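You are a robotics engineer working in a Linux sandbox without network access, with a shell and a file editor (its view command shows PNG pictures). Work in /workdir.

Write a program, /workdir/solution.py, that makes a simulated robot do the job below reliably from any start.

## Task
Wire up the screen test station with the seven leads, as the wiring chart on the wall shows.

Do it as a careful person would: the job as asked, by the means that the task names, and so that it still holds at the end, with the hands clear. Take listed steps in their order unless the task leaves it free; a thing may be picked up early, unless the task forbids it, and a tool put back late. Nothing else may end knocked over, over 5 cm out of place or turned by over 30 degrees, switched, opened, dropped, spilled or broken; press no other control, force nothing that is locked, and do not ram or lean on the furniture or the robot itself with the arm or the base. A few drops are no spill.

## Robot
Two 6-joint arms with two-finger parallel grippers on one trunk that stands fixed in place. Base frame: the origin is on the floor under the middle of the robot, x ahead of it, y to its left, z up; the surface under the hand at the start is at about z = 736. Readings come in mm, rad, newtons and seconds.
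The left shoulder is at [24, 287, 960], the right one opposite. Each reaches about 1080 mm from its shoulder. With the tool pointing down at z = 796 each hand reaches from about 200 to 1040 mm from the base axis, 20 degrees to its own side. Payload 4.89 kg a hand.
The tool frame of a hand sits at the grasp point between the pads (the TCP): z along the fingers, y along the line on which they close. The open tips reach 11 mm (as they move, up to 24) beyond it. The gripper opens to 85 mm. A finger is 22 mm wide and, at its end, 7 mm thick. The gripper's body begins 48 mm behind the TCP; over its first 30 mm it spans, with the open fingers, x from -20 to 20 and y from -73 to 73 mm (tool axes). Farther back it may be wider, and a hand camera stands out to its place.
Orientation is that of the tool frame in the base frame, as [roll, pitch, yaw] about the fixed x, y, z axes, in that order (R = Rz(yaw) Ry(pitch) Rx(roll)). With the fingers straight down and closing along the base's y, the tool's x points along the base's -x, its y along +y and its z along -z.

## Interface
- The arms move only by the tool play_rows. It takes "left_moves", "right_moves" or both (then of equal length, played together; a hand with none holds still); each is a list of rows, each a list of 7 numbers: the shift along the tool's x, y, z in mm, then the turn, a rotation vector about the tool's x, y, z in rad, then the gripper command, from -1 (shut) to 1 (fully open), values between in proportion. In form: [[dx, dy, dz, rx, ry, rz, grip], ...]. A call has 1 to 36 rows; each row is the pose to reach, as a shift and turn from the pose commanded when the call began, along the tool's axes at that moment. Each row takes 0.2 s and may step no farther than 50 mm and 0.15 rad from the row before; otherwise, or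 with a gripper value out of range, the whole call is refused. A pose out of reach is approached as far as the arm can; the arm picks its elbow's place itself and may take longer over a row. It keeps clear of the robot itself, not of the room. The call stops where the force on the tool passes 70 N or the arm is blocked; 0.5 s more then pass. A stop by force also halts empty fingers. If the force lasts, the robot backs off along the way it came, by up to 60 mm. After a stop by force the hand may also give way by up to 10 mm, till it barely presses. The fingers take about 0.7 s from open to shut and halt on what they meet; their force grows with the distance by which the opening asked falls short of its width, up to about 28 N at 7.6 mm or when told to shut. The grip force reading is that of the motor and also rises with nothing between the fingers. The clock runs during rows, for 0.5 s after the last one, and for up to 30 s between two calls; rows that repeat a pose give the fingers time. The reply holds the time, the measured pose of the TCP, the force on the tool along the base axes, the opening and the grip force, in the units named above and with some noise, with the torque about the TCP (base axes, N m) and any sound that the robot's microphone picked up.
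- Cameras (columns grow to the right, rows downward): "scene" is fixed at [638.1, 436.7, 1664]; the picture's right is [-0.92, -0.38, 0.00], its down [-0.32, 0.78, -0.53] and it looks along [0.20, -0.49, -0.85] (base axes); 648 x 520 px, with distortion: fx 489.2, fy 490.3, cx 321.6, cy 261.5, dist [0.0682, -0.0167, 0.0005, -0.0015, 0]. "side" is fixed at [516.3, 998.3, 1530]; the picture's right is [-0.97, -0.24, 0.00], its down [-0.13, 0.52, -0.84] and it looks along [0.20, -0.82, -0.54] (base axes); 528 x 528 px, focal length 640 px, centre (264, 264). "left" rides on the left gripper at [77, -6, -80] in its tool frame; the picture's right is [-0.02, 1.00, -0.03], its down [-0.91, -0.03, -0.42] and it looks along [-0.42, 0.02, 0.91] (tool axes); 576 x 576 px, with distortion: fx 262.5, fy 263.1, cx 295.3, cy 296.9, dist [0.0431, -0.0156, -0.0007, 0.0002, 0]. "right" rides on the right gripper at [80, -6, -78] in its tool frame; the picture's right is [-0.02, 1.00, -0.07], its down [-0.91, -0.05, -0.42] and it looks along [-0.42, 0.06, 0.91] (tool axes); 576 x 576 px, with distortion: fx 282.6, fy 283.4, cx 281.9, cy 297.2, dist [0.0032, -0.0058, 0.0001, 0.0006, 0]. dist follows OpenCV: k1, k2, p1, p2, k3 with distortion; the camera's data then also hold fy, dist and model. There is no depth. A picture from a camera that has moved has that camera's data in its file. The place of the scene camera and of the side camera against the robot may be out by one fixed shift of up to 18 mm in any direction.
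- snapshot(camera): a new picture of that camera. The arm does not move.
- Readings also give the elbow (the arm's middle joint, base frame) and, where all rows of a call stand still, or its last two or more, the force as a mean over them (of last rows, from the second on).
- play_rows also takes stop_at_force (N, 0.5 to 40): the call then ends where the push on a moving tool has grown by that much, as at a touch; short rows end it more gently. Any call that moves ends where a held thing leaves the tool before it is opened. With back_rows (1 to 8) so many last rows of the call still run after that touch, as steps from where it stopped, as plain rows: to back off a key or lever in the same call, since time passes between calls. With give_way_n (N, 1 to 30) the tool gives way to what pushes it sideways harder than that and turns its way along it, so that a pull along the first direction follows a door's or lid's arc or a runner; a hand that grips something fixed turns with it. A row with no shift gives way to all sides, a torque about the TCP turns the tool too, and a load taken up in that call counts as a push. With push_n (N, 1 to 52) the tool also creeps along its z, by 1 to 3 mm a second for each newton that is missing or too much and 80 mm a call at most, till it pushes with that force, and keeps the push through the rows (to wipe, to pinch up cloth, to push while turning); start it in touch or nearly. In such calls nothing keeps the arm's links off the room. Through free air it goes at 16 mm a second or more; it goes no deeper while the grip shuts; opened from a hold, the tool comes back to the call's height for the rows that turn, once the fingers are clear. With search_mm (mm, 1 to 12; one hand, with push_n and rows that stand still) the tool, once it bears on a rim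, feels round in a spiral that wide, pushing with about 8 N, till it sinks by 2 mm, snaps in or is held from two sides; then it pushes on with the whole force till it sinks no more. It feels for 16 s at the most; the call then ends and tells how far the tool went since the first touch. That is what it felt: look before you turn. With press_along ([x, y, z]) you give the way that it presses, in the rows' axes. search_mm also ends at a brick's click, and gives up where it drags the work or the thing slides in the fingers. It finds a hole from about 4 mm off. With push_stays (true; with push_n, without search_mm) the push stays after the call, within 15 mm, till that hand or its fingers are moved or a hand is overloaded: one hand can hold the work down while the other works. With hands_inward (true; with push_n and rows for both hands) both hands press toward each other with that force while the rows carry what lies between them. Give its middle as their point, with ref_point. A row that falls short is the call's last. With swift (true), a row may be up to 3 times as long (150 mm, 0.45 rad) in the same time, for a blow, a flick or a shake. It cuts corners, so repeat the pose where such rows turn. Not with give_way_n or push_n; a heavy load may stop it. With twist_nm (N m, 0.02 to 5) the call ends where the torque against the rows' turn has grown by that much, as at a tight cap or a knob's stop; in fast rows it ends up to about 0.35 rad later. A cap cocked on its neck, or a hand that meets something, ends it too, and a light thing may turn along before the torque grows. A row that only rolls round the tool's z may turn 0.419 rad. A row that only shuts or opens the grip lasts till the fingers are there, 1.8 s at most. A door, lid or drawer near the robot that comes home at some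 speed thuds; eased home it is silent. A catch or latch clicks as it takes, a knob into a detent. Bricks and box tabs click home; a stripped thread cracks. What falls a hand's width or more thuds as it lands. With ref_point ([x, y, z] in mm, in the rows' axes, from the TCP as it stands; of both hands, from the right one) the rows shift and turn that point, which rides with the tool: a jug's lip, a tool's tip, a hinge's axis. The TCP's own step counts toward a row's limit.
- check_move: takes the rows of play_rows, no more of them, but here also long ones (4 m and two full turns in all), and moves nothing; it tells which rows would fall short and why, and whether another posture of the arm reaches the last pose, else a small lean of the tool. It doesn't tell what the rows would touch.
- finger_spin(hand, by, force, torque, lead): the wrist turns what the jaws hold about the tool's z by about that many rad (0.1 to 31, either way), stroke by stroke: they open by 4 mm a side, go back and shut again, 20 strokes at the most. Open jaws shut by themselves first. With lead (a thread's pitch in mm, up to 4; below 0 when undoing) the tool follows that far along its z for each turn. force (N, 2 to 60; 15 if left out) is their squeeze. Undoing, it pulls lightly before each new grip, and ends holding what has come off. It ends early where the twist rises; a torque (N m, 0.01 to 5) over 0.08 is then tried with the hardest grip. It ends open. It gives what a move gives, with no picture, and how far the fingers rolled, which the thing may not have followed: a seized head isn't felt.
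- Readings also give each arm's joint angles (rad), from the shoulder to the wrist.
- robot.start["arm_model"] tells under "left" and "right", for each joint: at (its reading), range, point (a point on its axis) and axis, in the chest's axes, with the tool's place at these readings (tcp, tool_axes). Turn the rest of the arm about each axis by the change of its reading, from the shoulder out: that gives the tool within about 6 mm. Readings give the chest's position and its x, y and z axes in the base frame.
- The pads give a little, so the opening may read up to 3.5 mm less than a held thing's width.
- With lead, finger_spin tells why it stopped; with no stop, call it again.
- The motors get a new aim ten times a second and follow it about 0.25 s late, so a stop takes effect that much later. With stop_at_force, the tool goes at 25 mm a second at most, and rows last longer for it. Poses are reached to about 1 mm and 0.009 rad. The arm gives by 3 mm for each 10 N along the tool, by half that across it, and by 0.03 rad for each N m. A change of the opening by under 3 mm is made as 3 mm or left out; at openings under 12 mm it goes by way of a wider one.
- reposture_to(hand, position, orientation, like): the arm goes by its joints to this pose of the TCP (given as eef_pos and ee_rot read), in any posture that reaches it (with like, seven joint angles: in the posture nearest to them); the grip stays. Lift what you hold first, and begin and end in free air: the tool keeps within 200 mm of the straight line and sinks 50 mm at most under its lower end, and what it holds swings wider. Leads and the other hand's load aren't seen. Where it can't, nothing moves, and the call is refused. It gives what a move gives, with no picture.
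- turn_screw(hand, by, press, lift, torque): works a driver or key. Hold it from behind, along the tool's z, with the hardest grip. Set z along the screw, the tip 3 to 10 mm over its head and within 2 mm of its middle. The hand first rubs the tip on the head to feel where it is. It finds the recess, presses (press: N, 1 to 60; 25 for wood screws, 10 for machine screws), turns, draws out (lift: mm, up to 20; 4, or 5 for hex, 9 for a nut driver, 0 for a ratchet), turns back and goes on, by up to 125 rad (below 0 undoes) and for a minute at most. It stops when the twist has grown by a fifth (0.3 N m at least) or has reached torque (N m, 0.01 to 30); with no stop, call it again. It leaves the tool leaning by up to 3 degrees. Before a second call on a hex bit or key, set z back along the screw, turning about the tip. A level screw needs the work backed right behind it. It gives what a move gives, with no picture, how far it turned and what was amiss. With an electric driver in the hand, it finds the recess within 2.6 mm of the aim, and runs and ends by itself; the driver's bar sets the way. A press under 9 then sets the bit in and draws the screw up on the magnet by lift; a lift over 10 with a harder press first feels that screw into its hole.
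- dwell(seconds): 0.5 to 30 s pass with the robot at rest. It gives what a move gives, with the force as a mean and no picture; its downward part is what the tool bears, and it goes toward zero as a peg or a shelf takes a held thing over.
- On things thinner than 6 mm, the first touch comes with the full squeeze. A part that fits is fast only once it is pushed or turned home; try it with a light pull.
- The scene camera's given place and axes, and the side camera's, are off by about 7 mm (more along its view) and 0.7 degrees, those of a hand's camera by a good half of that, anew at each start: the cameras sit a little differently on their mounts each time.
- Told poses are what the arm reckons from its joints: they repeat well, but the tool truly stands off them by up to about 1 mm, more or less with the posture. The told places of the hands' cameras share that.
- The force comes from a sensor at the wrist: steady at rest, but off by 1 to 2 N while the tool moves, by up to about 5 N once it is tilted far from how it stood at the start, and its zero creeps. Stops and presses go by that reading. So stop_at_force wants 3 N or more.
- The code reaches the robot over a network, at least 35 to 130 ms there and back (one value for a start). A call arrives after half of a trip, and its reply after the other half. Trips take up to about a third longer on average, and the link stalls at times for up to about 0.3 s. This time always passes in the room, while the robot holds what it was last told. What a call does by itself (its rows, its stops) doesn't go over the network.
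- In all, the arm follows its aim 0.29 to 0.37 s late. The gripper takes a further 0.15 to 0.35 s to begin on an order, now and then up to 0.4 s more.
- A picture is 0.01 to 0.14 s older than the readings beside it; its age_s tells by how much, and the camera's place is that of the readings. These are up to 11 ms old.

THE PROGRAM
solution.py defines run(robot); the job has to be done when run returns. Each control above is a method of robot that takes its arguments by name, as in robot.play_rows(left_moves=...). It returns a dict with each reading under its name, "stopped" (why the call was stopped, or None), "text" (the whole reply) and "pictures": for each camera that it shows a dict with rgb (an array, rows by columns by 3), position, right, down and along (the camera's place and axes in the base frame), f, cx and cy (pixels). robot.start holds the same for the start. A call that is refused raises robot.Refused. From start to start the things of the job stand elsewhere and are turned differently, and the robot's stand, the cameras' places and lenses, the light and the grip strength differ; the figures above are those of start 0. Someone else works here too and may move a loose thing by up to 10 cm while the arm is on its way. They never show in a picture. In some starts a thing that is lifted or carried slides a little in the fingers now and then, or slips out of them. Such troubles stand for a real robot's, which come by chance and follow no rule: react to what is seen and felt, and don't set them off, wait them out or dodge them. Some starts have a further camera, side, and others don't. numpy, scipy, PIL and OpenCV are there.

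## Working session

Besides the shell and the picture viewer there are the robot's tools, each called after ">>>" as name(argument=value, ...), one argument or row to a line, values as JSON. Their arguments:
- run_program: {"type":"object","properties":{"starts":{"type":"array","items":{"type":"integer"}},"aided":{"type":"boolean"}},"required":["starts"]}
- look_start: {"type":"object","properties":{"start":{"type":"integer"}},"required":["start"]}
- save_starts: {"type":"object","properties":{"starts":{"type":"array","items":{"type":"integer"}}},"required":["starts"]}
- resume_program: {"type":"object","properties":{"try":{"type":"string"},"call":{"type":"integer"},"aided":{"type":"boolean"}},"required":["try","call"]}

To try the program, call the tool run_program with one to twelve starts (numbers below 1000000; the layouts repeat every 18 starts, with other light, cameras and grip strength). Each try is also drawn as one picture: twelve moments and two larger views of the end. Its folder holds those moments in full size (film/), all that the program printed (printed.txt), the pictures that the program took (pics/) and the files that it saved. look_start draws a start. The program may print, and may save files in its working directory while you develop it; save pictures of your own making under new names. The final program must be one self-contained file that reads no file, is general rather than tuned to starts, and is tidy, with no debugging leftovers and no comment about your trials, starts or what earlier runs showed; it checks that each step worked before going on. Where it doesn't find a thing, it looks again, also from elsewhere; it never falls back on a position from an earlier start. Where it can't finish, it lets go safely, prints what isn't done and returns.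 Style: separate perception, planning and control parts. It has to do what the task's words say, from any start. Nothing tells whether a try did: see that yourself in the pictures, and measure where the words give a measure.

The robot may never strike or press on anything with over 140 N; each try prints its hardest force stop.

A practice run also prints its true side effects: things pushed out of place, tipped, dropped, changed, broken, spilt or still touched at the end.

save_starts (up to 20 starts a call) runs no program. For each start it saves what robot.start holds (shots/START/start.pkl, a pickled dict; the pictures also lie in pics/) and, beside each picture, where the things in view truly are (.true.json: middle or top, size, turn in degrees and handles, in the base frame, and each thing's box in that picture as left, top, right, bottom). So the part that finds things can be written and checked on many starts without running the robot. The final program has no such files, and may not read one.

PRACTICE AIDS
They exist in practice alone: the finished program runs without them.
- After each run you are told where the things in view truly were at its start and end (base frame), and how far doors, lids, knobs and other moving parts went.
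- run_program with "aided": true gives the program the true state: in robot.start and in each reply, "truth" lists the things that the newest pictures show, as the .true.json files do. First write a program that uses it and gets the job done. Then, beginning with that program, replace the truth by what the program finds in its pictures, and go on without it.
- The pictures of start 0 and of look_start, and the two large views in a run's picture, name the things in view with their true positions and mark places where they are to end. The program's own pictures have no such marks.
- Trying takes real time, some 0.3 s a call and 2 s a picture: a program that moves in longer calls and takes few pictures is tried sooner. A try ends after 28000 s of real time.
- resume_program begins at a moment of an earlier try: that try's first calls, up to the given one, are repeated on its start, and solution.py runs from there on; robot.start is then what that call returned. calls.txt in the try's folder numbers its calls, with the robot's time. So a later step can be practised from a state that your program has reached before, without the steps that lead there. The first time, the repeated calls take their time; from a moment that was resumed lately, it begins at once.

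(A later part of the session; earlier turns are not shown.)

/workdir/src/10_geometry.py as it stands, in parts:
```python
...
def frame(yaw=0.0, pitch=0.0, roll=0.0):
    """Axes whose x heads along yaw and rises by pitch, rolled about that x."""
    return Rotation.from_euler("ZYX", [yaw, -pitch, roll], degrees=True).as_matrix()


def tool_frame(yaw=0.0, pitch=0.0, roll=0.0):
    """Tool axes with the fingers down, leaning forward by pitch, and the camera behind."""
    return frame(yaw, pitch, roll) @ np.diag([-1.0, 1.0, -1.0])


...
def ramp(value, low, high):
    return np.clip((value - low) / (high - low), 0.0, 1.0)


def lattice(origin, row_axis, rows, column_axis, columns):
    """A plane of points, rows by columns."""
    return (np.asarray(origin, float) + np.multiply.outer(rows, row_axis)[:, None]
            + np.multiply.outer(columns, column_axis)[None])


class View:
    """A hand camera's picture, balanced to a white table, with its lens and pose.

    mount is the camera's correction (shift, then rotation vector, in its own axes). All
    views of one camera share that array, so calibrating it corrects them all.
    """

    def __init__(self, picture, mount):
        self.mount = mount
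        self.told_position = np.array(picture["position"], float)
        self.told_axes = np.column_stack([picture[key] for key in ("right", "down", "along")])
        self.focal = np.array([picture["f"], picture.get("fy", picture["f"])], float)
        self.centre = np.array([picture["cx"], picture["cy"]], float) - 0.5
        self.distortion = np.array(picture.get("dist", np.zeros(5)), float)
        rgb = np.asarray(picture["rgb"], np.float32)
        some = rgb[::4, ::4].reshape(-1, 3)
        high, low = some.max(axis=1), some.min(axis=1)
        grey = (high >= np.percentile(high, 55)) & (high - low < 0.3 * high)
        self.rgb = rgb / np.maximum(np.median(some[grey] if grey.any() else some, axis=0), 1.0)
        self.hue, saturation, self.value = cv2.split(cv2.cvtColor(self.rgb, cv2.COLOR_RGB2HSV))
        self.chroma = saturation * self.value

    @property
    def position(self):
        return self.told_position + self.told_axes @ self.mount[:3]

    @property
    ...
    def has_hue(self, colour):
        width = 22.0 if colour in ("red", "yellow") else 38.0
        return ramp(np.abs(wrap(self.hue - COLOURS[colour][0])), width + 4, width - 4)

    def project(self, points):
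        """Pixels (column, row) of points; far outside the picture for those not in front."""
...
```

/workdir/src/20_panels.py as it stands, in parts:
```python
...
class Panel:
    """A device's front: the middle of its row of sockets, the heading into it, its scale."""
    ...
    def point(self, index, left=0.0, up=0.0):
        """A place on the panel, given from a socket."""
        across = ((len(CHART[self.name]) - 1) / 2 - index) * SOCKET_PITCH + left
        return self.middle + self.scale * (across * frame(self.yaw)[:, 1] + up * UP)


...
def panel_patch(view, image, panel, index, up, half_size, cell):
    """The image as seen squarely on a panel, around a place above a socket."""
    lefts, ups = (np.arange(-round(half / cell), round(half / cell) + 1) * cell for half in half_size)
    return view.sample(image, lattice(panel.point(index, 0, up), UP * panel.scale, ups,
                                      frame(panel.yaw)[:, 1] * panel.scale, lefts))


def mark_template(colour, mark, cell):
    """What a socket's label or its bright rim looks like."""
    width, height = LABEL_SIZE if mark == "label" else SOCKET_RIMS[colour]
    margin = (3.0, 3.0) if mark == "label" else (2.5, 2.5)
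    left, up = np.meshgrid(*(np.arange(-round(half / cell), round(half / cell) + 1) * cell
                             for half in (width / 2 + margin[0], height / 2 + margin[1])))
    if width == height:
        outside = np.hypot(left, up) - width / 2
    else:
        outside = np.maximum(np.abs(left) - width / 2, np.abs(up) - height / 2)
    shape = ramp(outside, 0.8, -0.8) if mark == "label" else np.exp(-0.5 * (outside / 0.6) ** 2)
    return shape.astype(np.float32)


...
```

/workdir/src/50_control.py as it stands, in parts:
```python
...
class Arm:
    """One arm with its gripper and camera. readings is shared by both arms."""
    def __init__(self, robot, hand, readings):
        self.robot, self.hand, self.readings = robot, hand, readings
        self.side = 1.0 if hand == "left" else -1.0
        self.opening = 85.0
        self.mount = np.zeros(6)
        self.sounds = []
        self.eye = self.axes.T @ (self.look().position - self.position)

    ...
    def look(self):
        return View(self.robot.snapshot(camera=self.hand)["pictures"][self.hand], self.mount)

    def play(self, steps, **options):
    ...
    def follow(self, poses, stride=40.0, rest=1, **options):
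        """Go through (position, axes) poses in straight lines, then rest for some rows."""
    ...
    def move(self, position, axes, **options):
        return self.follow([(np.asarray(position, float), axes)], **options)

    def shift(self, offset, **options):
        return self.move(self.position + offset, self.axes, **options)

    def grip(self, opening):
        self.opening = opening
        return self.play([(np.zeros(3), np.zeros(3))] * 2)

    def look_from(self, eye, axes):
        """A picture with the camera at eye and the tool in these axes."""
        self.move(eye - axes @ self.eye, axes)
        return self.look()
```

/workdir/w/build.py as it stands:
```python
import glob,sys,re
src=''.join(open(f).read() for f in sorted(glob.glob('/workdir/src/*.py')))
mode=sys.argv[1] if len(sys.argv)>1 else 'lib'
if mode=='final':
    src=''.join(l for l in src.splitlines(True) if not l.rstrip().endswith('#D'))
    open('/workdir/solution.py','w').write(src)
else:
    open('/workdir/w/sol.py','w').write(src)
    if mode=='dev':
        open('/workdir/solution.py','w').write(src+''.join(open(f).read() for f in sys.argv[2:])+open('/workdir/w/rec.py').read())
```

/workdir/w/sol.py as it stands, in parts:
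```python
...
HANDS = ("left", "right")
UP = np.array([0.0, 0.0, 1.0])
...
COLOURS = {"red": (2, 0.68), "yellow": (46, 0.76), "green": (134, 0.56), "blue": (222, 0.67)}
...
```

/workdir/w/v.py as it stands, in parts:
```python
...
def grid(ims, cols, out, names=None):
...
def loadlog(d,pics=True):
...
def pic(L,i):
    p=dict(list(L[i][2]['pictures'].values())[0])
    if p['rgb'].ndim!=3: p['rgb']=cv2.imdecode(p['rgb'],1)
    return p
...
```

View /workdir/w/o.png

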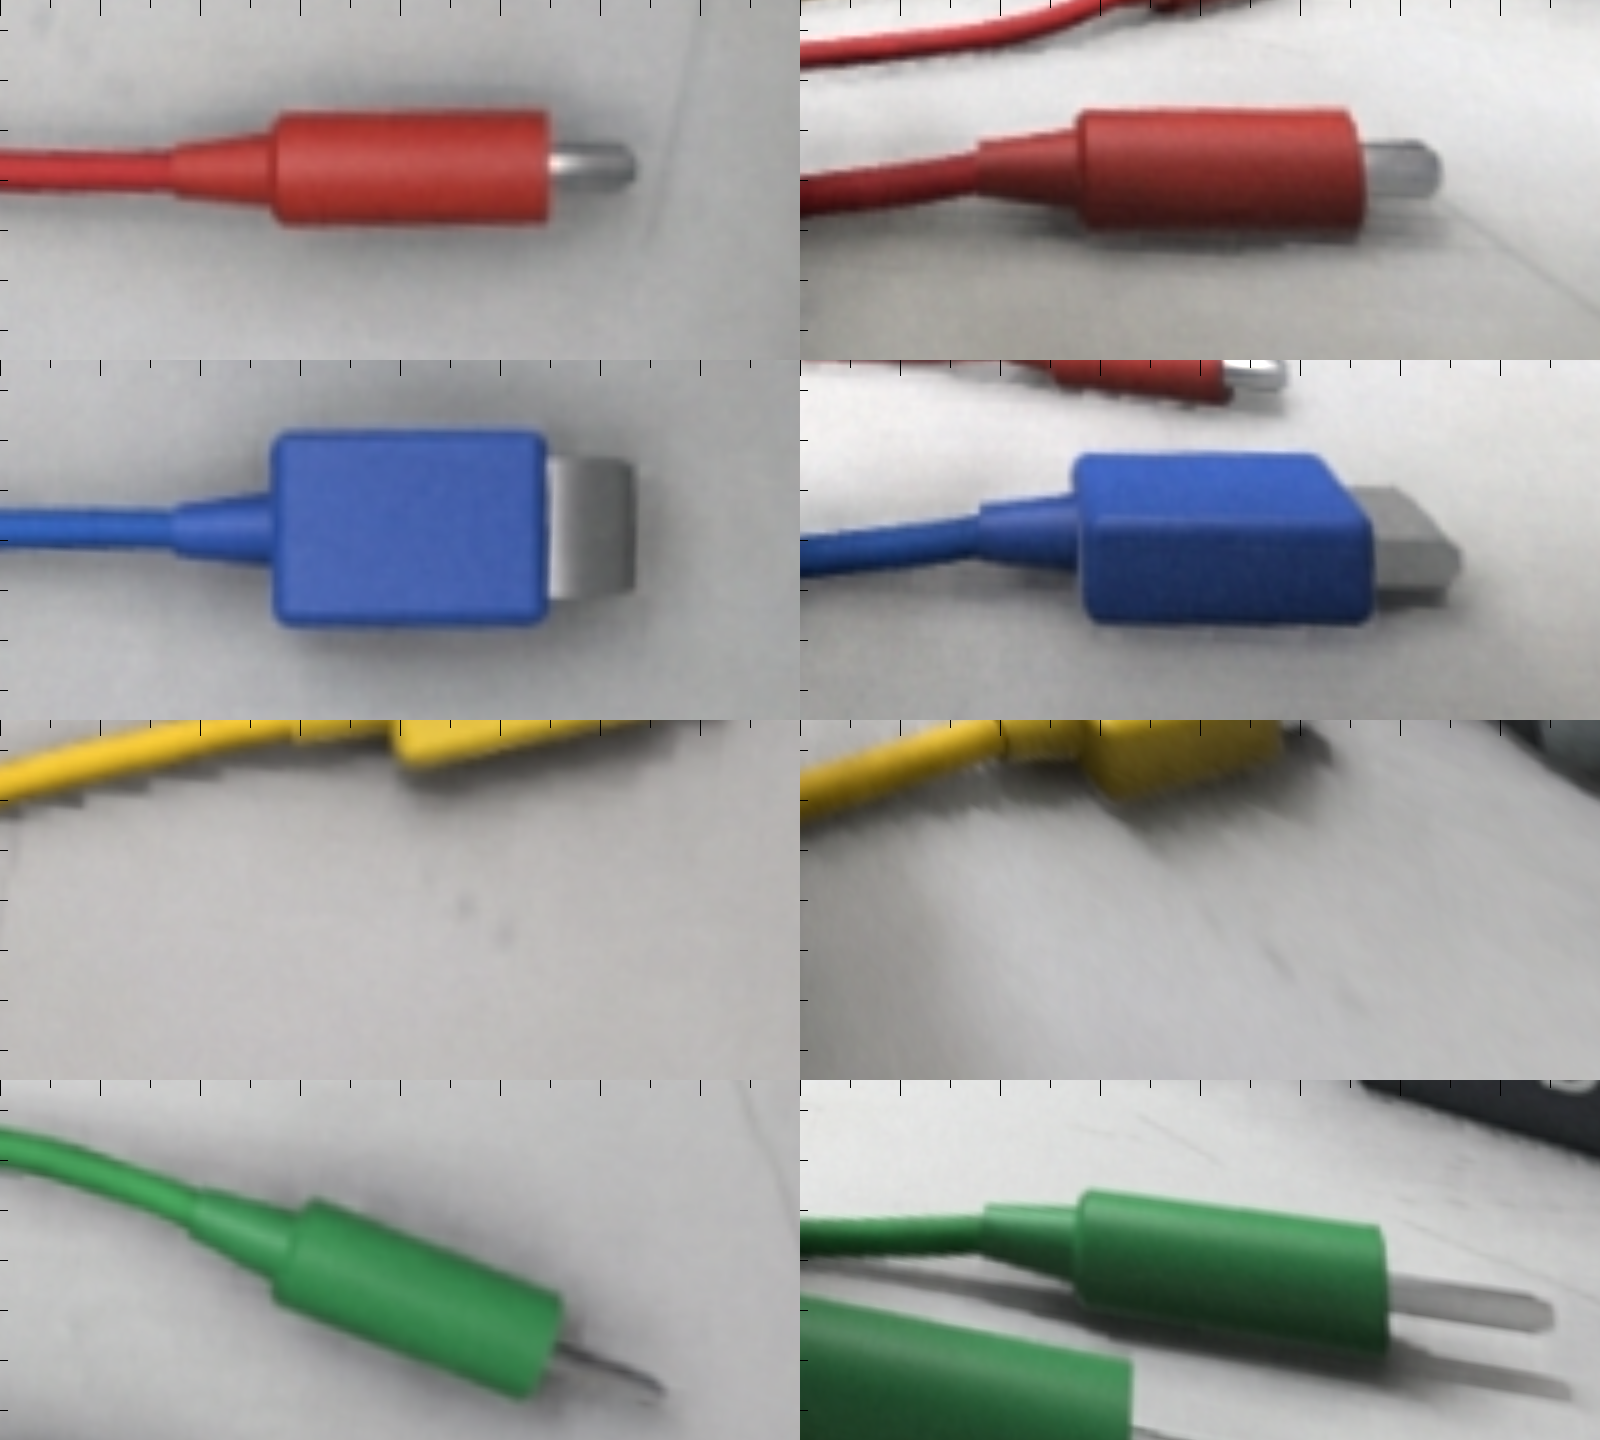

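```bash
cd /workdir; python3 - <<'E'
s=open('src/10_geometry.py').read()
s=s.replace('''        self.chroma = saturation * self.value
''','''        self.chroma = saturation * self.value
        purity = self.chroma / (self.value + 0.02)
        self.masks = {colour: self.has_hue(colour) * ramp(purity / pure, 0.25, 0.8)
                      for colour, (_, pure) in COLOURS.items()}
        self.coloured = np.minimum(sum(self.masks.values()), 1.0)
''')
s=s.replace('''class View:''','''def span(half, cell=1.0):
    """Evenly spaced offsets from -half to half."""
    return np.arange(-round(half / cell), round(half / cell) + 1) * cell


def hull_distance(corners, points):
    """How far 2D points lie outside the convex hull of the corners; negative inside."""
    hull = corners[cv2.convexHull(corners.astype(np.float32), returnPoints=False).ravel()]
    edges = np.roll(hull, -1, axis=0) - hull
    normals = edges[:, ::-1] * [1, -1] / np.maximum(np.linalg.norm(edges, axis=1, keepdims=True), 1e-9)
    return (points @ normals.T - np.sum(normals * hull, axis=1)).max(axis=-1)


class View:''')
open('src/10_geometry.py','w').write(s)
s=open('src/20_panels.py').read()
s=s.replace("""    lefts, ups = (np.arange(-round(half / cell), round(half / cell) + 1) * cell for half in half_size)
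""","""    lefts, ups = (span(half, cell) for half in half_size)
""")
s=s.replace("""    margin = (3.0, 3.0) if mark == "label" else (2.5, 2.5)
    left, up = np.meshgrid(*(np.arange(-round(half / cell), round(half / cell) + 1) * cell
                             for half in (width / 2 + margin[0], height / 2 + margin[1])))
""","""    left, up = np.meshgrid(span(width / 2 + 2.6, cell), span(height / 2 + 2.6, cell))
""")
open('src/20_panels.py','w').write(s)
E
cat > src/30_leads.py <<'E'


# --------------------------------------------------------------------------------------
# Perception: plugs and cords
# --------------------------------------------------------------------------------------

BODY_LENGTH = 27.0
RELIEF_LENGTH = 10.0
CORD_RADIUS = 2.1
# Width and height of each plug's body, and the length of its metal tip.
PLUG_SIZES = {"red": (11.5, 11.5, 9.0), "yellow": (15.3, 9.6, 8.5),
              "green": (11.0, 11.0, 13.0), "blue": (19.3, 10.6, 8.5)}


@dataclass(eq=False)
class Plug:
    """A plug's pose: the middle of its body, and axes whose x points to its tip."""
    colour: str
    centre: np.ndarray
    axes: np.ndarray
    scale: float = 1.0
    quality: float = 0.0

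    @property
    def size(self):
        return self.scale * np.array(PLUG_SIZES[self.colour])

    @property
    def is_round(self):
        return self.size[0] == self.size[1]

    @property
    def angles(self):
        """Yaw, pitch and roll, as frame() takes them."""
        return Rotation.from_matrix(self.axes).as_euler("ZYX", degrees=True) * [1, -1, 1]

    def along(self, distance):
        return self.centre + self.scale * distance * self.axes[:, 0]

    @property
    def tip(self):
        return self.along(BODY_LENGTH / 2 + PLUG_SIZES[self.colour][2])

    @property
    def tail(self):
        return self.along(-BODY_LENGTH / 2 - RELIEF_LENGTH)

    def solids(self):
        """The corner points of the body and of the strain relief, both convex."""
        turns = np.radians(np.arange(11.25, 360, 22.5))
        circle = np.column_stack([np.zeros_like(turns), np.cos(turns), np.sin(turns)])
        width, height, _ = PLUG_SIZES[self.colour]
        radius, end = (width / 2 if self.is_round else 1.5), BODY_LENGTH / 2
        flats = np.sign(circle) * [0, width / 2 - radius, height / 2 - radius]
        bevel = 0.4 if self.is_round else 0.9
        body = [flats + circle * (radius - inset) + [side * (end - bevel + inset), 0, 0]
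                for side in (-1, 1) for inset in (0, bevel)]
        relief = [circle * 3.8 - [end - 1, 0, 0], circle * 2.5 - [end + RELIEF_LENGTH, 0, 0]]
        return [self.centre + self.scale * np.vstack(rings) @ self.axes.T for rings in (body, relief)]

    def outline_distance(self, view, pixels):
        return np.minimum(*(hull_distance(view.project(solid), pixels) for solid in self.solids()))

    def carried(self, origin, axes):
        """This plug, given in the frame (origin, axes), as seen from outside that frame."""
        return replace(self, centre=origin + axes @ self.centre, axes=axes @ self.axes)


def fit_plug(guess, views, slack, blurs=(4.0, 2.0, 0.0)):
    """Match a plug's outline to its colour in the views.

    slack tells how far the guess may be out: along and about its own axes, and in scale.
    """
    slack = np.array(slack, float)

    def moved(change):
        change = change * slack
        turn = Rotation.from_rotvec(change[3:6] * [not guess.is_round, 1, 1], degrees=True).as_matrix()
        return replace(guess, centre=guess.centre + guess.axes @ change[:3], axes=guess.axes @ turn,
                       scale=guess.scale + change[6])

    def rim_pixels(plug, view, blur):
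        corners = view.project(np.vstack(plug.solids()))
        low = np.clip(corners.min(axis=0) - 12, 0, view.value.shape[::-1]).astype(int)
        high = np.clip(corners.max(axis=0) + 12, 0, view.value.shape[::-1]).astype(int)
        pixels = np.mgrid[low[0]:high[0], low[1]:high[1]].reshape(2, -1).T
        pixels = pixels[np.abs(plug.outline_distance(view, pixels)) < 2.5 + 2 * blur][::1 + int(blur)]
        at = pixels[:, 1], pixels[:, 0]
        own = view.masks[plug.colour]
        hidden = cv2.dilate(view.coloured - own, np.ones((3, 3)))[at]
        seen = cv2.GaussianBlur(own, (0, 0), blur / 2) if blur else own
        return view, pixels, seen[at], ramp(hidden, 0.6, 0.2) * ramp(view.value[at], 0.03, 0.15) * view.clear[at]

    def mismatch(plug, rims, blur):
        return np.concatenate([
            weight * (ramp(plug.outline_distance(view, pixels), 1.1 + blur, -1.1 - blur) - seen)
            for view, pixels, seen, weight in rims])

    change = np.zeros(7)
    for blur in blurs:
        rims = [rim_pixels(moved(change), view, blur) for view in views]
        change = optimize.least_squares(lambda trial: np.append(mismatch(moved(trial), rims, blur), trial),
                                        change, method="lm", ftol=1e-4, x_scale=1.0, max_nfev=120).x
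    plug = moved(change)
    rims = [rim_pixels(plug, view, 0.0) for view in views]
    wrong = np.sum(np.abs(mismatch(plug, rims, 0.0)) > 0.5)
    return replace(plug, quality=1.0 - 2.0 * (wrong + 1) / (sum(rim[3].sum() for rim in rims) + 2))


def plug_templates(colour, yaw):
    """Where, seen from above, a plug's colour must be and where it must not be; 1 mm cells."""
    along, across, _ = np.moveaxis(lattice(np.zeros(3), [1, 0, 0], span(32), [0, 1, 0], span(32)) @ frame(yaw), -1, 0)
    across, half, end = np.abs(across), PLUG_SIZES[colour][0] / 2, BODY_LENGTH / 2
    regions = ((np.abs(along) < end - 0.5) & (across < half - 0.3),
               (np.abs(along + end + 8) < 7) & (across < 2.2),
               (np.abs(along - end - 6) < 3.5) & (across < half),
               (np.abs(along + end + 7) < 4) & (across > 4.8) & (across < max(half, 7.5)),
               (np.abs(along) < end) & (np.abs(across - half - 3) < 1.5))
    body, tail, front, shoulders, sides = (region / np.float32(region.sum()) for region in regions)
    return 0.8 * body + 0.2 * tail, 0.5 * front + 0.2 * shoulders + 0.3 * sides


def detect_plugs(own, others, points, colour):
    """Plug candidates in a top view (1 mm cells at points) of one colour and of the others."""
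    thick = cv2.distanceTransform((own > 0.5).astype(np.uint8), cv2.DIST_L2, 5) > 3.7
    patches, _ = ndimage.label(cv2.dilate(thick.astype(np.uint8), np.ones((15, 15))))
    yaws = np.arange(-180, 180, 7.5)
    templates = [plug_templates(colour, yaw) for yaw in yaws]
    maybe, own = np.pad(np.minimum(own + 0.6 * others, 1), 32), np.pad(own, 32)
    found = []
    for rows, columns in ndimage.find_objects(patches):
        window = np.s_[rows.start:rows.stop + 64, columns.start:columns.stop + 64]
        scores = np.array([cv2.matchTemplate(maybe[window], inside, cv2.TM_CCORR)
                           - cv2.matchTemplate(own[window], outside, cv2.TM_CCORR) for inside, outside in templates])
        best = scores.max(axis=0)
        for row, column in np.argwhere((best > 0.5) & (best == ndimage.maximum_filter(best, 9))):
            found.append(Plug(colour, points[rows.start + row, columns.start + column].copy(),
                              frame(yaws[scores[:, row, column].argmax()]), quality=float(best[row, column])))
    return found
E
python3 - <<'E'
s=open('/workdir/src/10_geometry.py').read()
s=s.replace("def __init__(self, picture, mount):","def __init__(self, picture, mount, gripper=()):")
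s=s.replace('''    views of one camera share that array, so calibrating it corrects them all.
''','''    views of one camera share that array, so calibrating it corrects them all. gripper lists
    the corner points of the convex parts that hide some of the picture.
''')
s=s.replace('''        self.coloured = np.minimum(sum(self.masks.values()), 1.0)
''','''        self.coloured = np.minimum(sum(self.masks.values()), 1.0)
        self.clear = np.ones_like(self.value)
        for corners in gripper:
            cv2.fillConvexPoly(self.clear, cv2.convexHull(np.rint(self.project(corners)).astype(np.int32)), 0.0)
''')
s=s.replace('''class View:''','''def fingertip_reach(opening):
    """How far the fingertips stand beyond the TCP."""
    return 24.5 - 13.5 * (opening / 85.0) ** 2.6


def gripper_parts(position, axes, opening):
    """Corner points of convex shapes that cover the pads, the fingers' links and the body."""
    end, gap = fingertip_reach(opening), opening / 2
    pad = [(11.3, gap, end), (11.3, gap + 8, end), (11.3, gap, end - 38), (14, gap + 22, end - 38)]
    links = [(14, gap + 3, end - 34), (16, gap + 45, end - 34), (20, gap + 1, end - 45),
             (20, 5, -75), (20, 80, -75), (20, 80, -45)]
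    body = [(20, -1, -52), (20, 40, -52), (38, -1, -100), (38, 40, -100)]
    return [position + np.array([(edge * x, side * y, z) for x, y, z in part for edge in (-1, 1)]) @ axes.T
            for part in (pad, links, body) for side in (-1, 1)]


class View:''')
open('/workdir/src/10_geometry.py','w').write(s)
s=open('/workdir/src/50_control.py').read()
s=s.replace('''        return View(self.robot.snapshot(camera=self.hand)["pictures"][self.hand], self.mount)
''','''        picture = self.robot.snapshot(camera=self.hand)["pictures"][self.hand]
        return View(picture, self.mount, gripper_parts(self.position, self.axes, self.width))
''')
open('/workdir/src/50_control.py','w').write(s)
E
cat > w/x3.py <<'E'

def run(robot):
    readings = dict(robot.start)
    L, R = [Arm(robot, h, readings) for h in HANDS]
    L.mount[:]=[-0.1,2.4,1.1,0,.1,.2]; R.mount[:]=[4.5,-3.4,2.4,-.2,-.3,.3]
    print(robot.check_move(left_moves=[[-700,0,0,0,0,0,1]])['text'])
    gl=Panel('pattern generator',np.array([831.8,-27,776]),-3.9,.991); gr=Panel('pattern generator',np.array([831.2,-27.3,775.5]),-4,.991)
    for arm,col,(x,y,yaw),panel,idx,off in ((L,'red',(755,101,-31),gl,2,(0,0)),(L,'yellow',(786,45,-23),gl,0,(0,0)),(R,'blue',(718,-64,-15),gr,4,(0,0)),(R,'green',(732,-259,-44),gr,6,(0,0)),(R,'blue',(776,-26,-13),gr,1,(1.5,0)),(R,'red',(702,-127,9),gr,3,(0,1.5))):
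        if col=='blue' and idx==4: L.move([560,430,1020],tool_frame())
        plug=Plug(col,np.array([x,y,741.5]),frame(yaw)); w=plug.size[0]
        arm.opening=w+7
        axes=tool_frame(yaw,12); d=axes[:,2]
        V=[arm.look_from(plug.centre-190*d,tool_frame(yaw,0)), arm.look_from(plug.centre-190*d+70*axes[:,1],tool_frame(yaw,0))]
        plug=fit_plug(plug,V,[3,3,3,10,5,10,.02]); print(col,plug.centre,plug.angles,round(plug.scale,3),round(plug.quality,2))
        axes=tool_frame(plug.angles[0],12)
        tipc=plug.along(-3); tipc[2]=736.3+1+11*np.sin(np.radians(12))
        p=tipc-axes[:,2]*fingertip_reach(w)
        arm.move(p-axes[:,2]*35,axes); V.append(arm.look())
        plug=fit_plug(plug,V,[3,3,3,10,5,10,.02]); print(col,plug.centre,plug.angles,round(plug.scale,3),round(plug.quality,2))
        print(arm.move(p,axes,stride=5,stop_at_force=4), arm.position-p, arm.force)
        arm.grip(0); print('width',arm.width,arm.force)
        held=plug.carried(-arm.axes.T@arm.position,arm.axes.T); print('held',held.centre)
        def inhand():
            g=held.carried(arm.position,arm.axes); f=fit_plug(g,[arm.look()],[3,1,3,2,6,2,.001],(2.,0.))
            print('inhand',g.axes.T@(f.centre-g.centre),g.axes.T@(f.tip-g.tip),f.angles-g.angles,round(f.quality,2))
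        inhand()
        arm.shift(60*UP,stride=20)
        F=frame(panel.yaw); axes=tool_frame(panel.yaw,12); s=panel.point(idx,*off)
        tip=held.tip*[1,0,1]
        q=s-F[:,0]*4-axes@tip
        arm.follow([(q+20*UP-10*F[:,0],axes),(q,axes)],stride=20); arm.move(q,axes); inhand()
        arm.sounds=[]
        for k in range(17):
            arm.shift(F[:,0]*1.5,rest=2)
            f=F.T@arm.force
            print('   ',F.T@(arm.position+arm.axes@tip-s),f,arm.sounds)
            if f[0]<-25 or (arm.sounds and f[0]<-8): break
        inhand()
        arm.shift(-F[:,0]*(.15*-f[0]+.6),rest=2); print('pull',F.T@(arm.position+arm.axes@tip-s),F.T@arm.force)
        arm.grip(w+8); arm.shift(-60*axes[:,2],stride=20); arm.look(); arm.shift(60*UP)
E
python3 w/build.py dev w/x3.py
```

```text
(no output)
```

>>> run_program(
  starts=[0],
  aided=true,
)

```text
start 0: the program ran to its end; ended at 213 s after 181 calls; force stops 0; side effects: none; picture: runs/007_start0/film.png
truly, at the start (base frame, mm): blue video lead middle [684.0, 284.0, 739.0]; blue plug middle [809.0, 279.0, 742.0], turned -95.0 degrees; blue plug middle [801.0, 254.0, 742.0], turned -94.0 degrees; red power lead middle [625.0, 155.0, 739.0]; red plug middle [728.0, 182.0, 742.0], turned -81.0 degrees; red plug middle [755.0, 101.0, 742.0], turned -121.0 degrees; yellow touch lead middle [658.0, 74.0, 739.0]; yellow plug middle [786.0, 45.0, 741.0], turned -113.0 degrees; yellow plug middle [760.0, 18.0, 741.0], turned -107.0 degrees; blue video lead middle [636.0, 1.0, 739.0]; blue plug middle [776.0, -26.0, 742.0], turned -103.0 degrees; blue plug middle [718.0, -64.0, 742.0], turned -105.0 degrees; red power lead middle [577.0, -153.0, 739.0]; red plug middle [702.0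, -127.0, 742.0], turned -81.0 degrees; red plug middle [694.0, -153.0, 742.0], turned -73.0 degrees; green meter lead middle [610.0, -232.0, 740.0]
truly, at the end (base frame, mm): blue video lead middle [684.0, 284.0, 739.0]; blue plug middle [809.0, 279.0, 742.0], turned -95.0 degrees; blue plug middle [801.0, 254.0, 742.0], turned -94.0 degrees; red power lead middle [678.0, 54.0, 748.0]; red plug middle [739.0, 182.0, 742.0], turned -23.0 degrees; red plug middle [820.0, 13.0, 775.0], turned -94.0 degrees; yellow touch lead middle [689.0, 73.0, 745.0]; yellow plug middle [825.0, 91.0, 774.0], turned -94.0 degrees; yellow plug middle [790.0, 9.0, 741.0], turned -104.0 degrees; blue video lead middle [693.0, -11.0, 748.0]; blue plug middle [812.0, 57.0, 742.0], turned -77.0 degrees; blue plug middle [814.0, -66.0, 775.0], turned -94.0 degrees; red power lead middle [666.0, -29.0, 750.0]; red plug middle [816.0, -27.0, 776.0], turned -94.0 degrees; red plug middle [701.0, -164.0, 742.0], turned -142.0 degrees; green meter lead middle [685.0, -154.0, 751.0]
real 261 cpu 6
```

```bash
cd /workdir; cat runs/007_start0/debug.txt | sed 's/^\[[0-9]* [0-9]*s\]     /    /; s/  */ /g' | cut -c1-250
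```

```text
[3 0s] left hand would fall short: row 1 (row 1: joint 3 at its end (1 is at the shoulder); short by 365.0 mm and 0.0 rad; no clear posture reaches the last pose from here)
[7 4s] red [756.5 102.3 743.7] [-31. 0.1 -0. ] 1.014 0.94
[9 6s] red [756.4 102.4 743.6] [-30.9 0.4 -0. ] 1.01 0.93
[10 9s] stopped in row 9 (left hand): the force on the tool changed by as much as was asked; the commanded pose now lies on the row's line, as far along as the tool got [ 0.2 0.7 -0.1] [-0.2 0. 0.8]
[11 11s] width 11.5 [-0.4 0.3 0.8]
[11 11s] held [-3.8 -0.6 21.1]
[12 11s] inhand [ 3. 2.3 -4.5] [2.5 2.7 0.3] [ 1. 12. -0.1] 0.75
[16 16s] inhand [ 3.5 2.4 -3.7] [2.8 2.6 1.8] [ 0.6 14.1 -0.1] 0.74
 [-2.5 -0.1 -0.5] [-0.2 0.5 -0.3] []
 [-1.1 -0.7 -0.4] [-0.2 0.6 0. ] []
 [ 0.8 -0.3 -0.2] [-1. -1.5 -0.4] []
 [ 1.9 -0.3 0. ] [-2.1 -1.8 0.4] []
 [ 2.8 0. -0.1] [-4.2 -1. 1.1] []
 [ 3.7 -0.2 -0.1] [-5.4 -0.5 1.2] []
 [ 4.7 -0.2 -0.2] [-7.6 -0.7 1.5] []
 [ 6.3 -0.1 -0.1] [-8.3 -0.3 0.9] []
 [ 7.2 -0.3 0.2] [-8.5 -0.2 1.1] []
 [ 8.8 -0.2 0.2] [-8.4 -0.7 1. ] ['heard: snap']
[27 29s] inhand [ 1.8 1.7 -2.2] [0.9 2.2 4. ] [ 1.2 15.9 -0.2] 0.75
[28 30s] pull [ 8.8 -0.2 0.2] [-3.8 -1.3 -0.1]
[36 38s] yellow [795.3 41.8 742.8] [-25.9 1.3 -6.8] 1.01 0.93
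[38 40s] yellow [795.5 41.6 742.5] [-25.7 2.6 -4.7] 1.004 0.92
[39 43s] None [ 0.3 -0.4 -0.3] [0. 0.2 1.2]
[40 44s] width 15.6 [-0.5 0. 1.3]
[40 44s] held [-3.2 0.2 22. ]
[41 44s] inhand [ 3.8 1.1 -4.8] [ 3.6 0.8 -1.9] [-0.2 7.5 1.3] 0.79
[45 50s] inhand [ 4.2 0.8 -4.2] [ 4.1 0.5 -2. ] [-0.4 5.9 2.1] 0.8
 [-2.9 -0.6 -0.3] [-0.3 0.3 -0.2] []
 [-0.5 -0.6 -0.2] [0.2 0.4 0. ] []
 [ 0.3 -0.5 0.2] [-1.6 -0.6 0. ] []
 [ 1.5 -0.5 0.5] [-4.6 0.1 0.6] []
 [ 2. -0.5 0.4] [-6.6 0.2 0.4] []
 [ 2.9 -0.7 0.3] [-8.4 -0.1 1.7] []
 [ 3.4 -0.7 0.2] [-10.9 0.7 1.5] []
 [ 4.6 -0.5 0.5] [-10.9 1. 2.3] []
 [ 4.7 -0.6 0.5] [-17. 1. 3.4] []
 [ 8.4 -0.6 0.7] [-10.4 0.7 1.8] ['heard: snap']
[56 63s] inhand [ 2.2 0.9 -2.6] [1.7 0.5 2.3] [-0.1 12.7 1.9] 0.8
[57 64s] pull [ 8.4 -0.6 0.8] [-3.9 -0.8 2.5]
[66 76s] blue [718.6 -64. 741.2] [-14.7 1. -2.8] 0.987 0.95
[68 78s] blue [718.4 -63.7 741.9] [-14.3 2.4 0.6] 0.982 0.94
[69 81s] None [ 0.8 -0.1 -0.5] [ 0.1 -0.3 1.1]
[70 82s] width 19.2 [-0.5 -0.5 1.7]
[70 82s] held [-2.5 0.4 22. ]
[71 82s] inhand [ 4.1 -0.3 -3.9] [ 4. -0.2 -2. ] [0.3 5. 0.1] 0.82
[75 87s] inhand [ 2.6 -0.1 -1.5] [ 2.6 -0.1 -0.7] [0. 2.3 0.4] 0.87
 [-2.7 0.5 -0.2] [-0.1 -0. 0.6] []
 [-1. 0.1 0. ] [-0.1 0.4 0.9] []
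 [-0.1 0.7 0.6] [-2.9 0.6 1.7] []
 [-0. 0.6 0.6] [-7. -1.4 2.1] []
 [0. 0.5 0.6] [-10.1 -2.4 2.4] []
 [ 1.9 -0.3 0.7] [-10.4 -2.9 2.4] []
 [ 3.1 -0.3 0.7] [-13.5 -3.9 4.1] []
 [ 3.9 -0.2 0.6] [-15.4 -4.1 4.4] []
 [ 4. -0.3 0.6] [-19.8 -4.7 4.4] []
 [ 6.9 -0.4 0.4] [-13.8 -4.7 4.2] ['heard: snap']
[86 100s] inhand [1.3 0. 0.1] [0.4 0.1 6.3] [-0.2 16.4 -0.4] 0.85
[87 102s] pull [ 8.3 -0.5 0.5] [-2.9 -2.9 0.7]
[95 110s] green [ 734.7 -258.6 742.9] [-43.6 0.3 -0. ] 1.008 0.94
[97 112s] green [ 734.7 -258.6 742.7] [-43.5 0.7 -0. ] 1.006 0.93
[98 115s] None [-0.3 0.4 0.3] [ 0.2 -0.5 1.7]
[99 117s] width 11.5 [ 0.4 -0.1 1.9]
[99 117s] held [-3.9 -0.2 22.4]
[100 117s] inhand [ 6.1 0.5 -6.3] [ 5.6 0.4 -1.1] [-0.4 11.1 0. ] 0.79
[104 122s] inhand [ 3.6 0.5 -3.2] [3.2 0.2 1.5] [-0.8 10.1 0.1] 0.69
 [-3.2 0.5 0. ] [ 0.1 -0.3 0.8] []
 [-1.9 0. -0.3] [-0.2 0.1 1. ] []
 [ 0.4 0.1 -0.3] [0.4 0. 1. ] []
 [ 1.5 0.5 -0.2] [-0.3 -0.6 1.2] []
 [ 2.8 -0.5 0.4] [ 0.2 -1.8 1.9] []
 [ 4.4 -0.3 0.4] [-3. -1.4 1.3] []
 [ 5.5 -0.2 0.4] [-2.8 -1. 1.6] []
 [ 6.8 -0.3 0.4] [-2.9 -1.1 1.4] []
 [ 7.5 -0.2 0.2] [-4.2 -1.4 2.4] []
 [ 8.6 -0.2 0.4] [-6.5 -2.6 2.6] []
 [ 9.3 -0.1 0.3] [-9. -3.2 3.4] []
 [10.6 -0.4 0.3] [-9.8 -2.4 3.5] []
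 [11.8 -0.2 0.5] [-9.1 -2.6 3.2] []
 [13.1 -0.2 0.6] [-9.7 -2.1 3.7] ['heard: snap']
[119 140s] inhand [ 1.8 0.6 -1.8] [1. 0.2 4.5] [-0.7 13.8 0.1] 0.7
[120 142s] pull [13. -0.2 0.5] [-6.7 -2. 3.1]
[128 150s] blue [792.2 -27.2 741.9] [-28.2 3.5 -4. ] 0.977 0.94
[130 151s] blue [792.3 -27.3 741.8] [-28.5 3.5 -4. ] 0.977 0.93
[131 154s] stopped in row 9 (right hand): the force on the tool changed by as much as was asked; the commanded pose now lies on the row's line, as far along as the tool got [-0.1 0.6 1.6] [-0.1 -0.6 1.9]
[132 156s] width 19.2 [ 0.3 -0.3 1.2]
[132 156s] held [-3.5 -0.4 24.5]
[133 156s] inhand [ 2.1 0.7 -2. ] [ 2.1 0.8 -1.8] [0.4 0.5 2.8] 0.86
[137 161s] inhand [ 2.2 0.7 -1.6] [ 2.2 0.6 -0.7] [-0.2 2.2 3. ] 0.9
 [-3.1 0.5 0.3] [0.1 0. 0.7] []
 [-0.5 0.5 0.5] [ 0.3 -0.3 0.7] []
 [-0.3 0.5 0.6] [-2.5 0.2 1.1] []
 [-0.3 0.4 0.6] [-6.8 -1.9 1.5] []
 [-0.2 0.5 0.6] [-9.9 -1.7 2.2] []
 [-0.5 0.5 0.6] [-16.2 -3. 2.9] []
 [-0.4 0.6 0.7] [-19.6 -5.2 2.7] []
 [-0.4 0.6 0.7] [-23. -5.3 3.4] []
 [-0.4 0.8 0.5] [-30.1 -6.6 6.7] []
[147 173s] inhand [ 1.9 0.5 -1.8] [ 1.9 0.5 -1.1] [0.1 1.8 2.5] 0.88
[148 174s] pull [-0.4 0.7 0.5] [-14.4 -2. 4.2]
[156 182s] red [ 702.4 -126.8 742.4] [ 9.4 0.7 -0. ] 1.011 0.94
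[158 184s] red [ 702.3 -126.7 742.7] [ 9.8 2.1 -0. ] 1.006 0.93
[159 187s] stopped in row 9 (right hand): the force on the tool changed by as much as was asked; the commanded pose now lies on the row's line, as far along as the tool got [-0.4 1.2 1.1] [-0.1 -0.1 0.8]
[160 189s] width 11.5 [-0.1 -0.4 0.8]
[160 189s] held [-3.5 -1.2 23.3]
[161 189s] inhand [ 3.5 1. -4.3] [2.9 1. 0.6] [-0. 12.5 0. ] 0.73
[165 194s] inhand [ 5. 1.6 -4.9] [4.3 1. 0.6] [-1.6 14.3 0.3] 0.7
 [-2.2 -0.3 0.3] [-0.3 -0.7 0.7] []
 [-1. 0.3 0.4] [-0. -0.8 0.9] []
 [ 0.3 -0.6 0.5] [-0.9 -1. 1. ] []
 [ 1.6 -0.5 0.7] [-1.6 -2. 0.9] []
 [ 2.5 -0.5 0.4] [-3.9 -2. 1.5] []
 [ 3.5 -0.5 0.6] [-6.1 -2.2 1.6] []
 [ 4.1 -0.3 0.5] [-8.1 -3.4 1.4] []
 [ 5.3 -0.5 0.4] [-11.1 -4.2 2.1] []
 [ 6.1 -0.5 0.5] [-11.6 -3.5 2.3] []
 [ 8. -0.3 0.4] [-11.3 -4.4 3.1] ['heard: snap']
[176 207s] inhand [ 3.6 1.4 -3.7] [2.9 1.1 1.9] [-0.8 14.5 0.1] 0.66
[177 209s] pull [ 8. -0.3 0.4] [-3.8 -3.1 0.9]
```

```bash
cd /workdir; cat >> w/v.py <<'E'
def state(L,i,h):
    from scipy.spatial.transform import Rotation
    while h+'_eef_pos' not in L[i][2]: i-=1
    r=L[i][2]; return np.array(r[h+'_eef_pos']),Rotation.from_euler('xyz',r[h+'_ee_rot']).as_matrix(),r[h+'_grip_width']
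def mkview(L,i,M):
    import sol
    h=L[i][1]['camera']; return sol.View(pic(L,i),M[h],sol.gripper_parts(*state(L,i,h)))
def crop(view,img,centre,half=60,k=3,plugs=()):
    c=view.project(centre); A=np.array([[-k,0,k*(half+c[0])],[0,-k,k*(half+c[1])]])
    if img.ndim==2: img=np.dstack([img]*3)
    o=np.clip(cv2.warpAffine(img.astype(np.float32),A,(int(2*half*k),)*2,flags=cv2.INTER_CUBIC),0,255).astype(np.uint8)
    for p,col in zip(plugs,((255,255,255),(0,255,255),(255,0,255))):
        for s in p.solids():
            q=view.project(s)@A[:,:2].T+A[:,2]; cv2.polylines(o,[cv2.convexHull(np.rint(q).astype(np.int32))],True,col,1)
    return o
E
cat > w/t6.py <<'E'
import sys,time; sys.path.insert(0,'w')
from v import *
from sol import *
L=loadlog('runs/007_start0',False)
M={'left':np.array([-0.1,2.4,1.1,0,.1,.2]),'right':np.array([4.5,-3.4,2.4,-.2,-.3,.3])}
ims=[];i2=[];i3=[]
for i,j,col,c in ((12,16,'red',[-3.6,0,22.3]),(41,45,'yellow',[-3,0,23.3]),(71,75,'blue',[-2.5,0,22.4]),(100,104,'green',[-3.8,0,23.2])):
    for k,o in ((i,ims),(j,i2)):
        v=mkview(L,k,M); p,R,w=state(L,k,L[k][1]['camera'])
        g=Plug(col,np.array(c),tool_frame(0,12).T).carried(p,R)
        im=255*np.clip(v.rgb,0,1)**.6; im[...,1]+=40*(1-v.clear)
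        o.append(crop(v,im,g.centre,65,3,[g]))
    i3.append(crop(v,v.masks[col]*200,g.centre,65,3,[g]))
grid(ims+i2+i3,4,'w/o.png')
E
python3 w/t6.py
```

```text
(no output)
```

View /workdir/w/o.png

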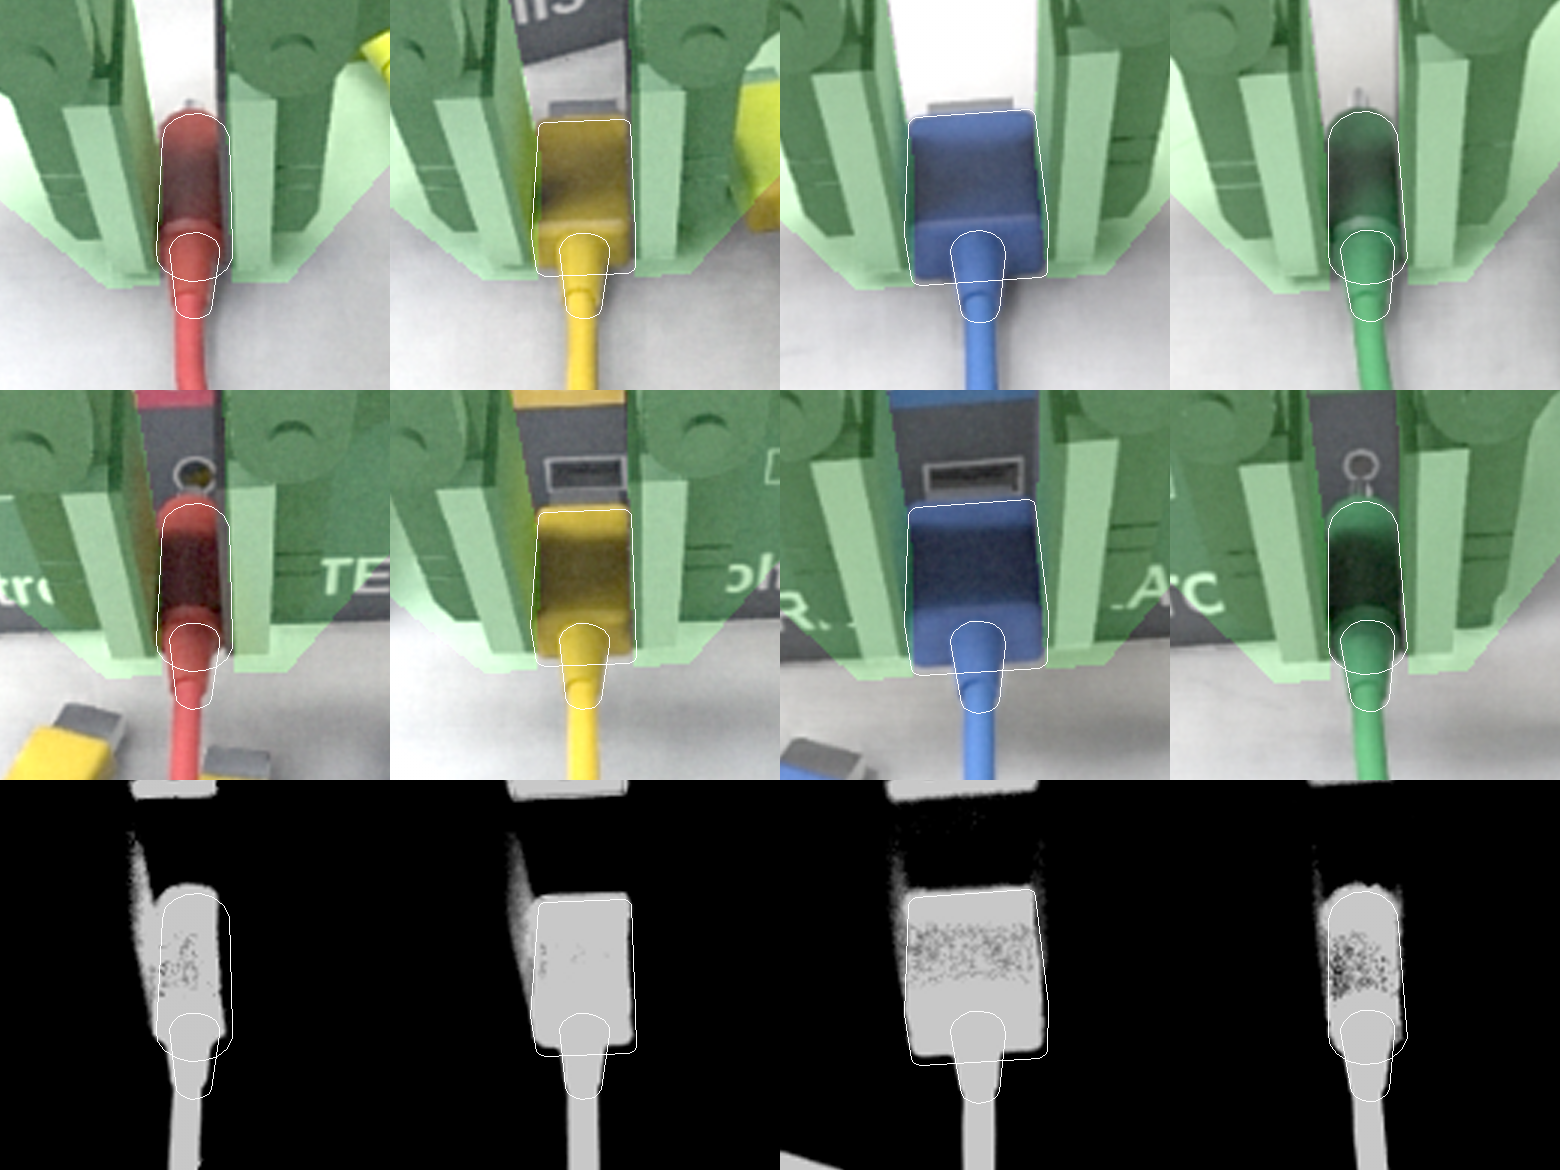

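```bash
cd /workdir; ls runs/007_start0/film; python3 -c "
import sys,glob; sys.path.insert(0,'w')
from v import *
L=loadlog('runs/007_start0',False)
n=[i for i,l in enumerate(L) if l[0]=='snapshot']
f=sorted(glob.glob('runs/007_start0/film/*'))
im=np.array(Image.open(f[-1]).convert('RGB')); print(im.shape)
grid([cv2.resize(im,None,fx=576/im.shape[0],fy=576/im.shape[0]),pic(L,n[-1])['rgb'][::-1,::-1]],2,'w/o.png')
"
```

```text
00_0s.png
01_18s.png
02_34s.png
03_52s.png
04_69s.png
05_86s.png
06_96s.png
07_115s.png
08_136s.png
09_163s.png
10_190s.png
11_213s.png
(400, 640, 3)
```

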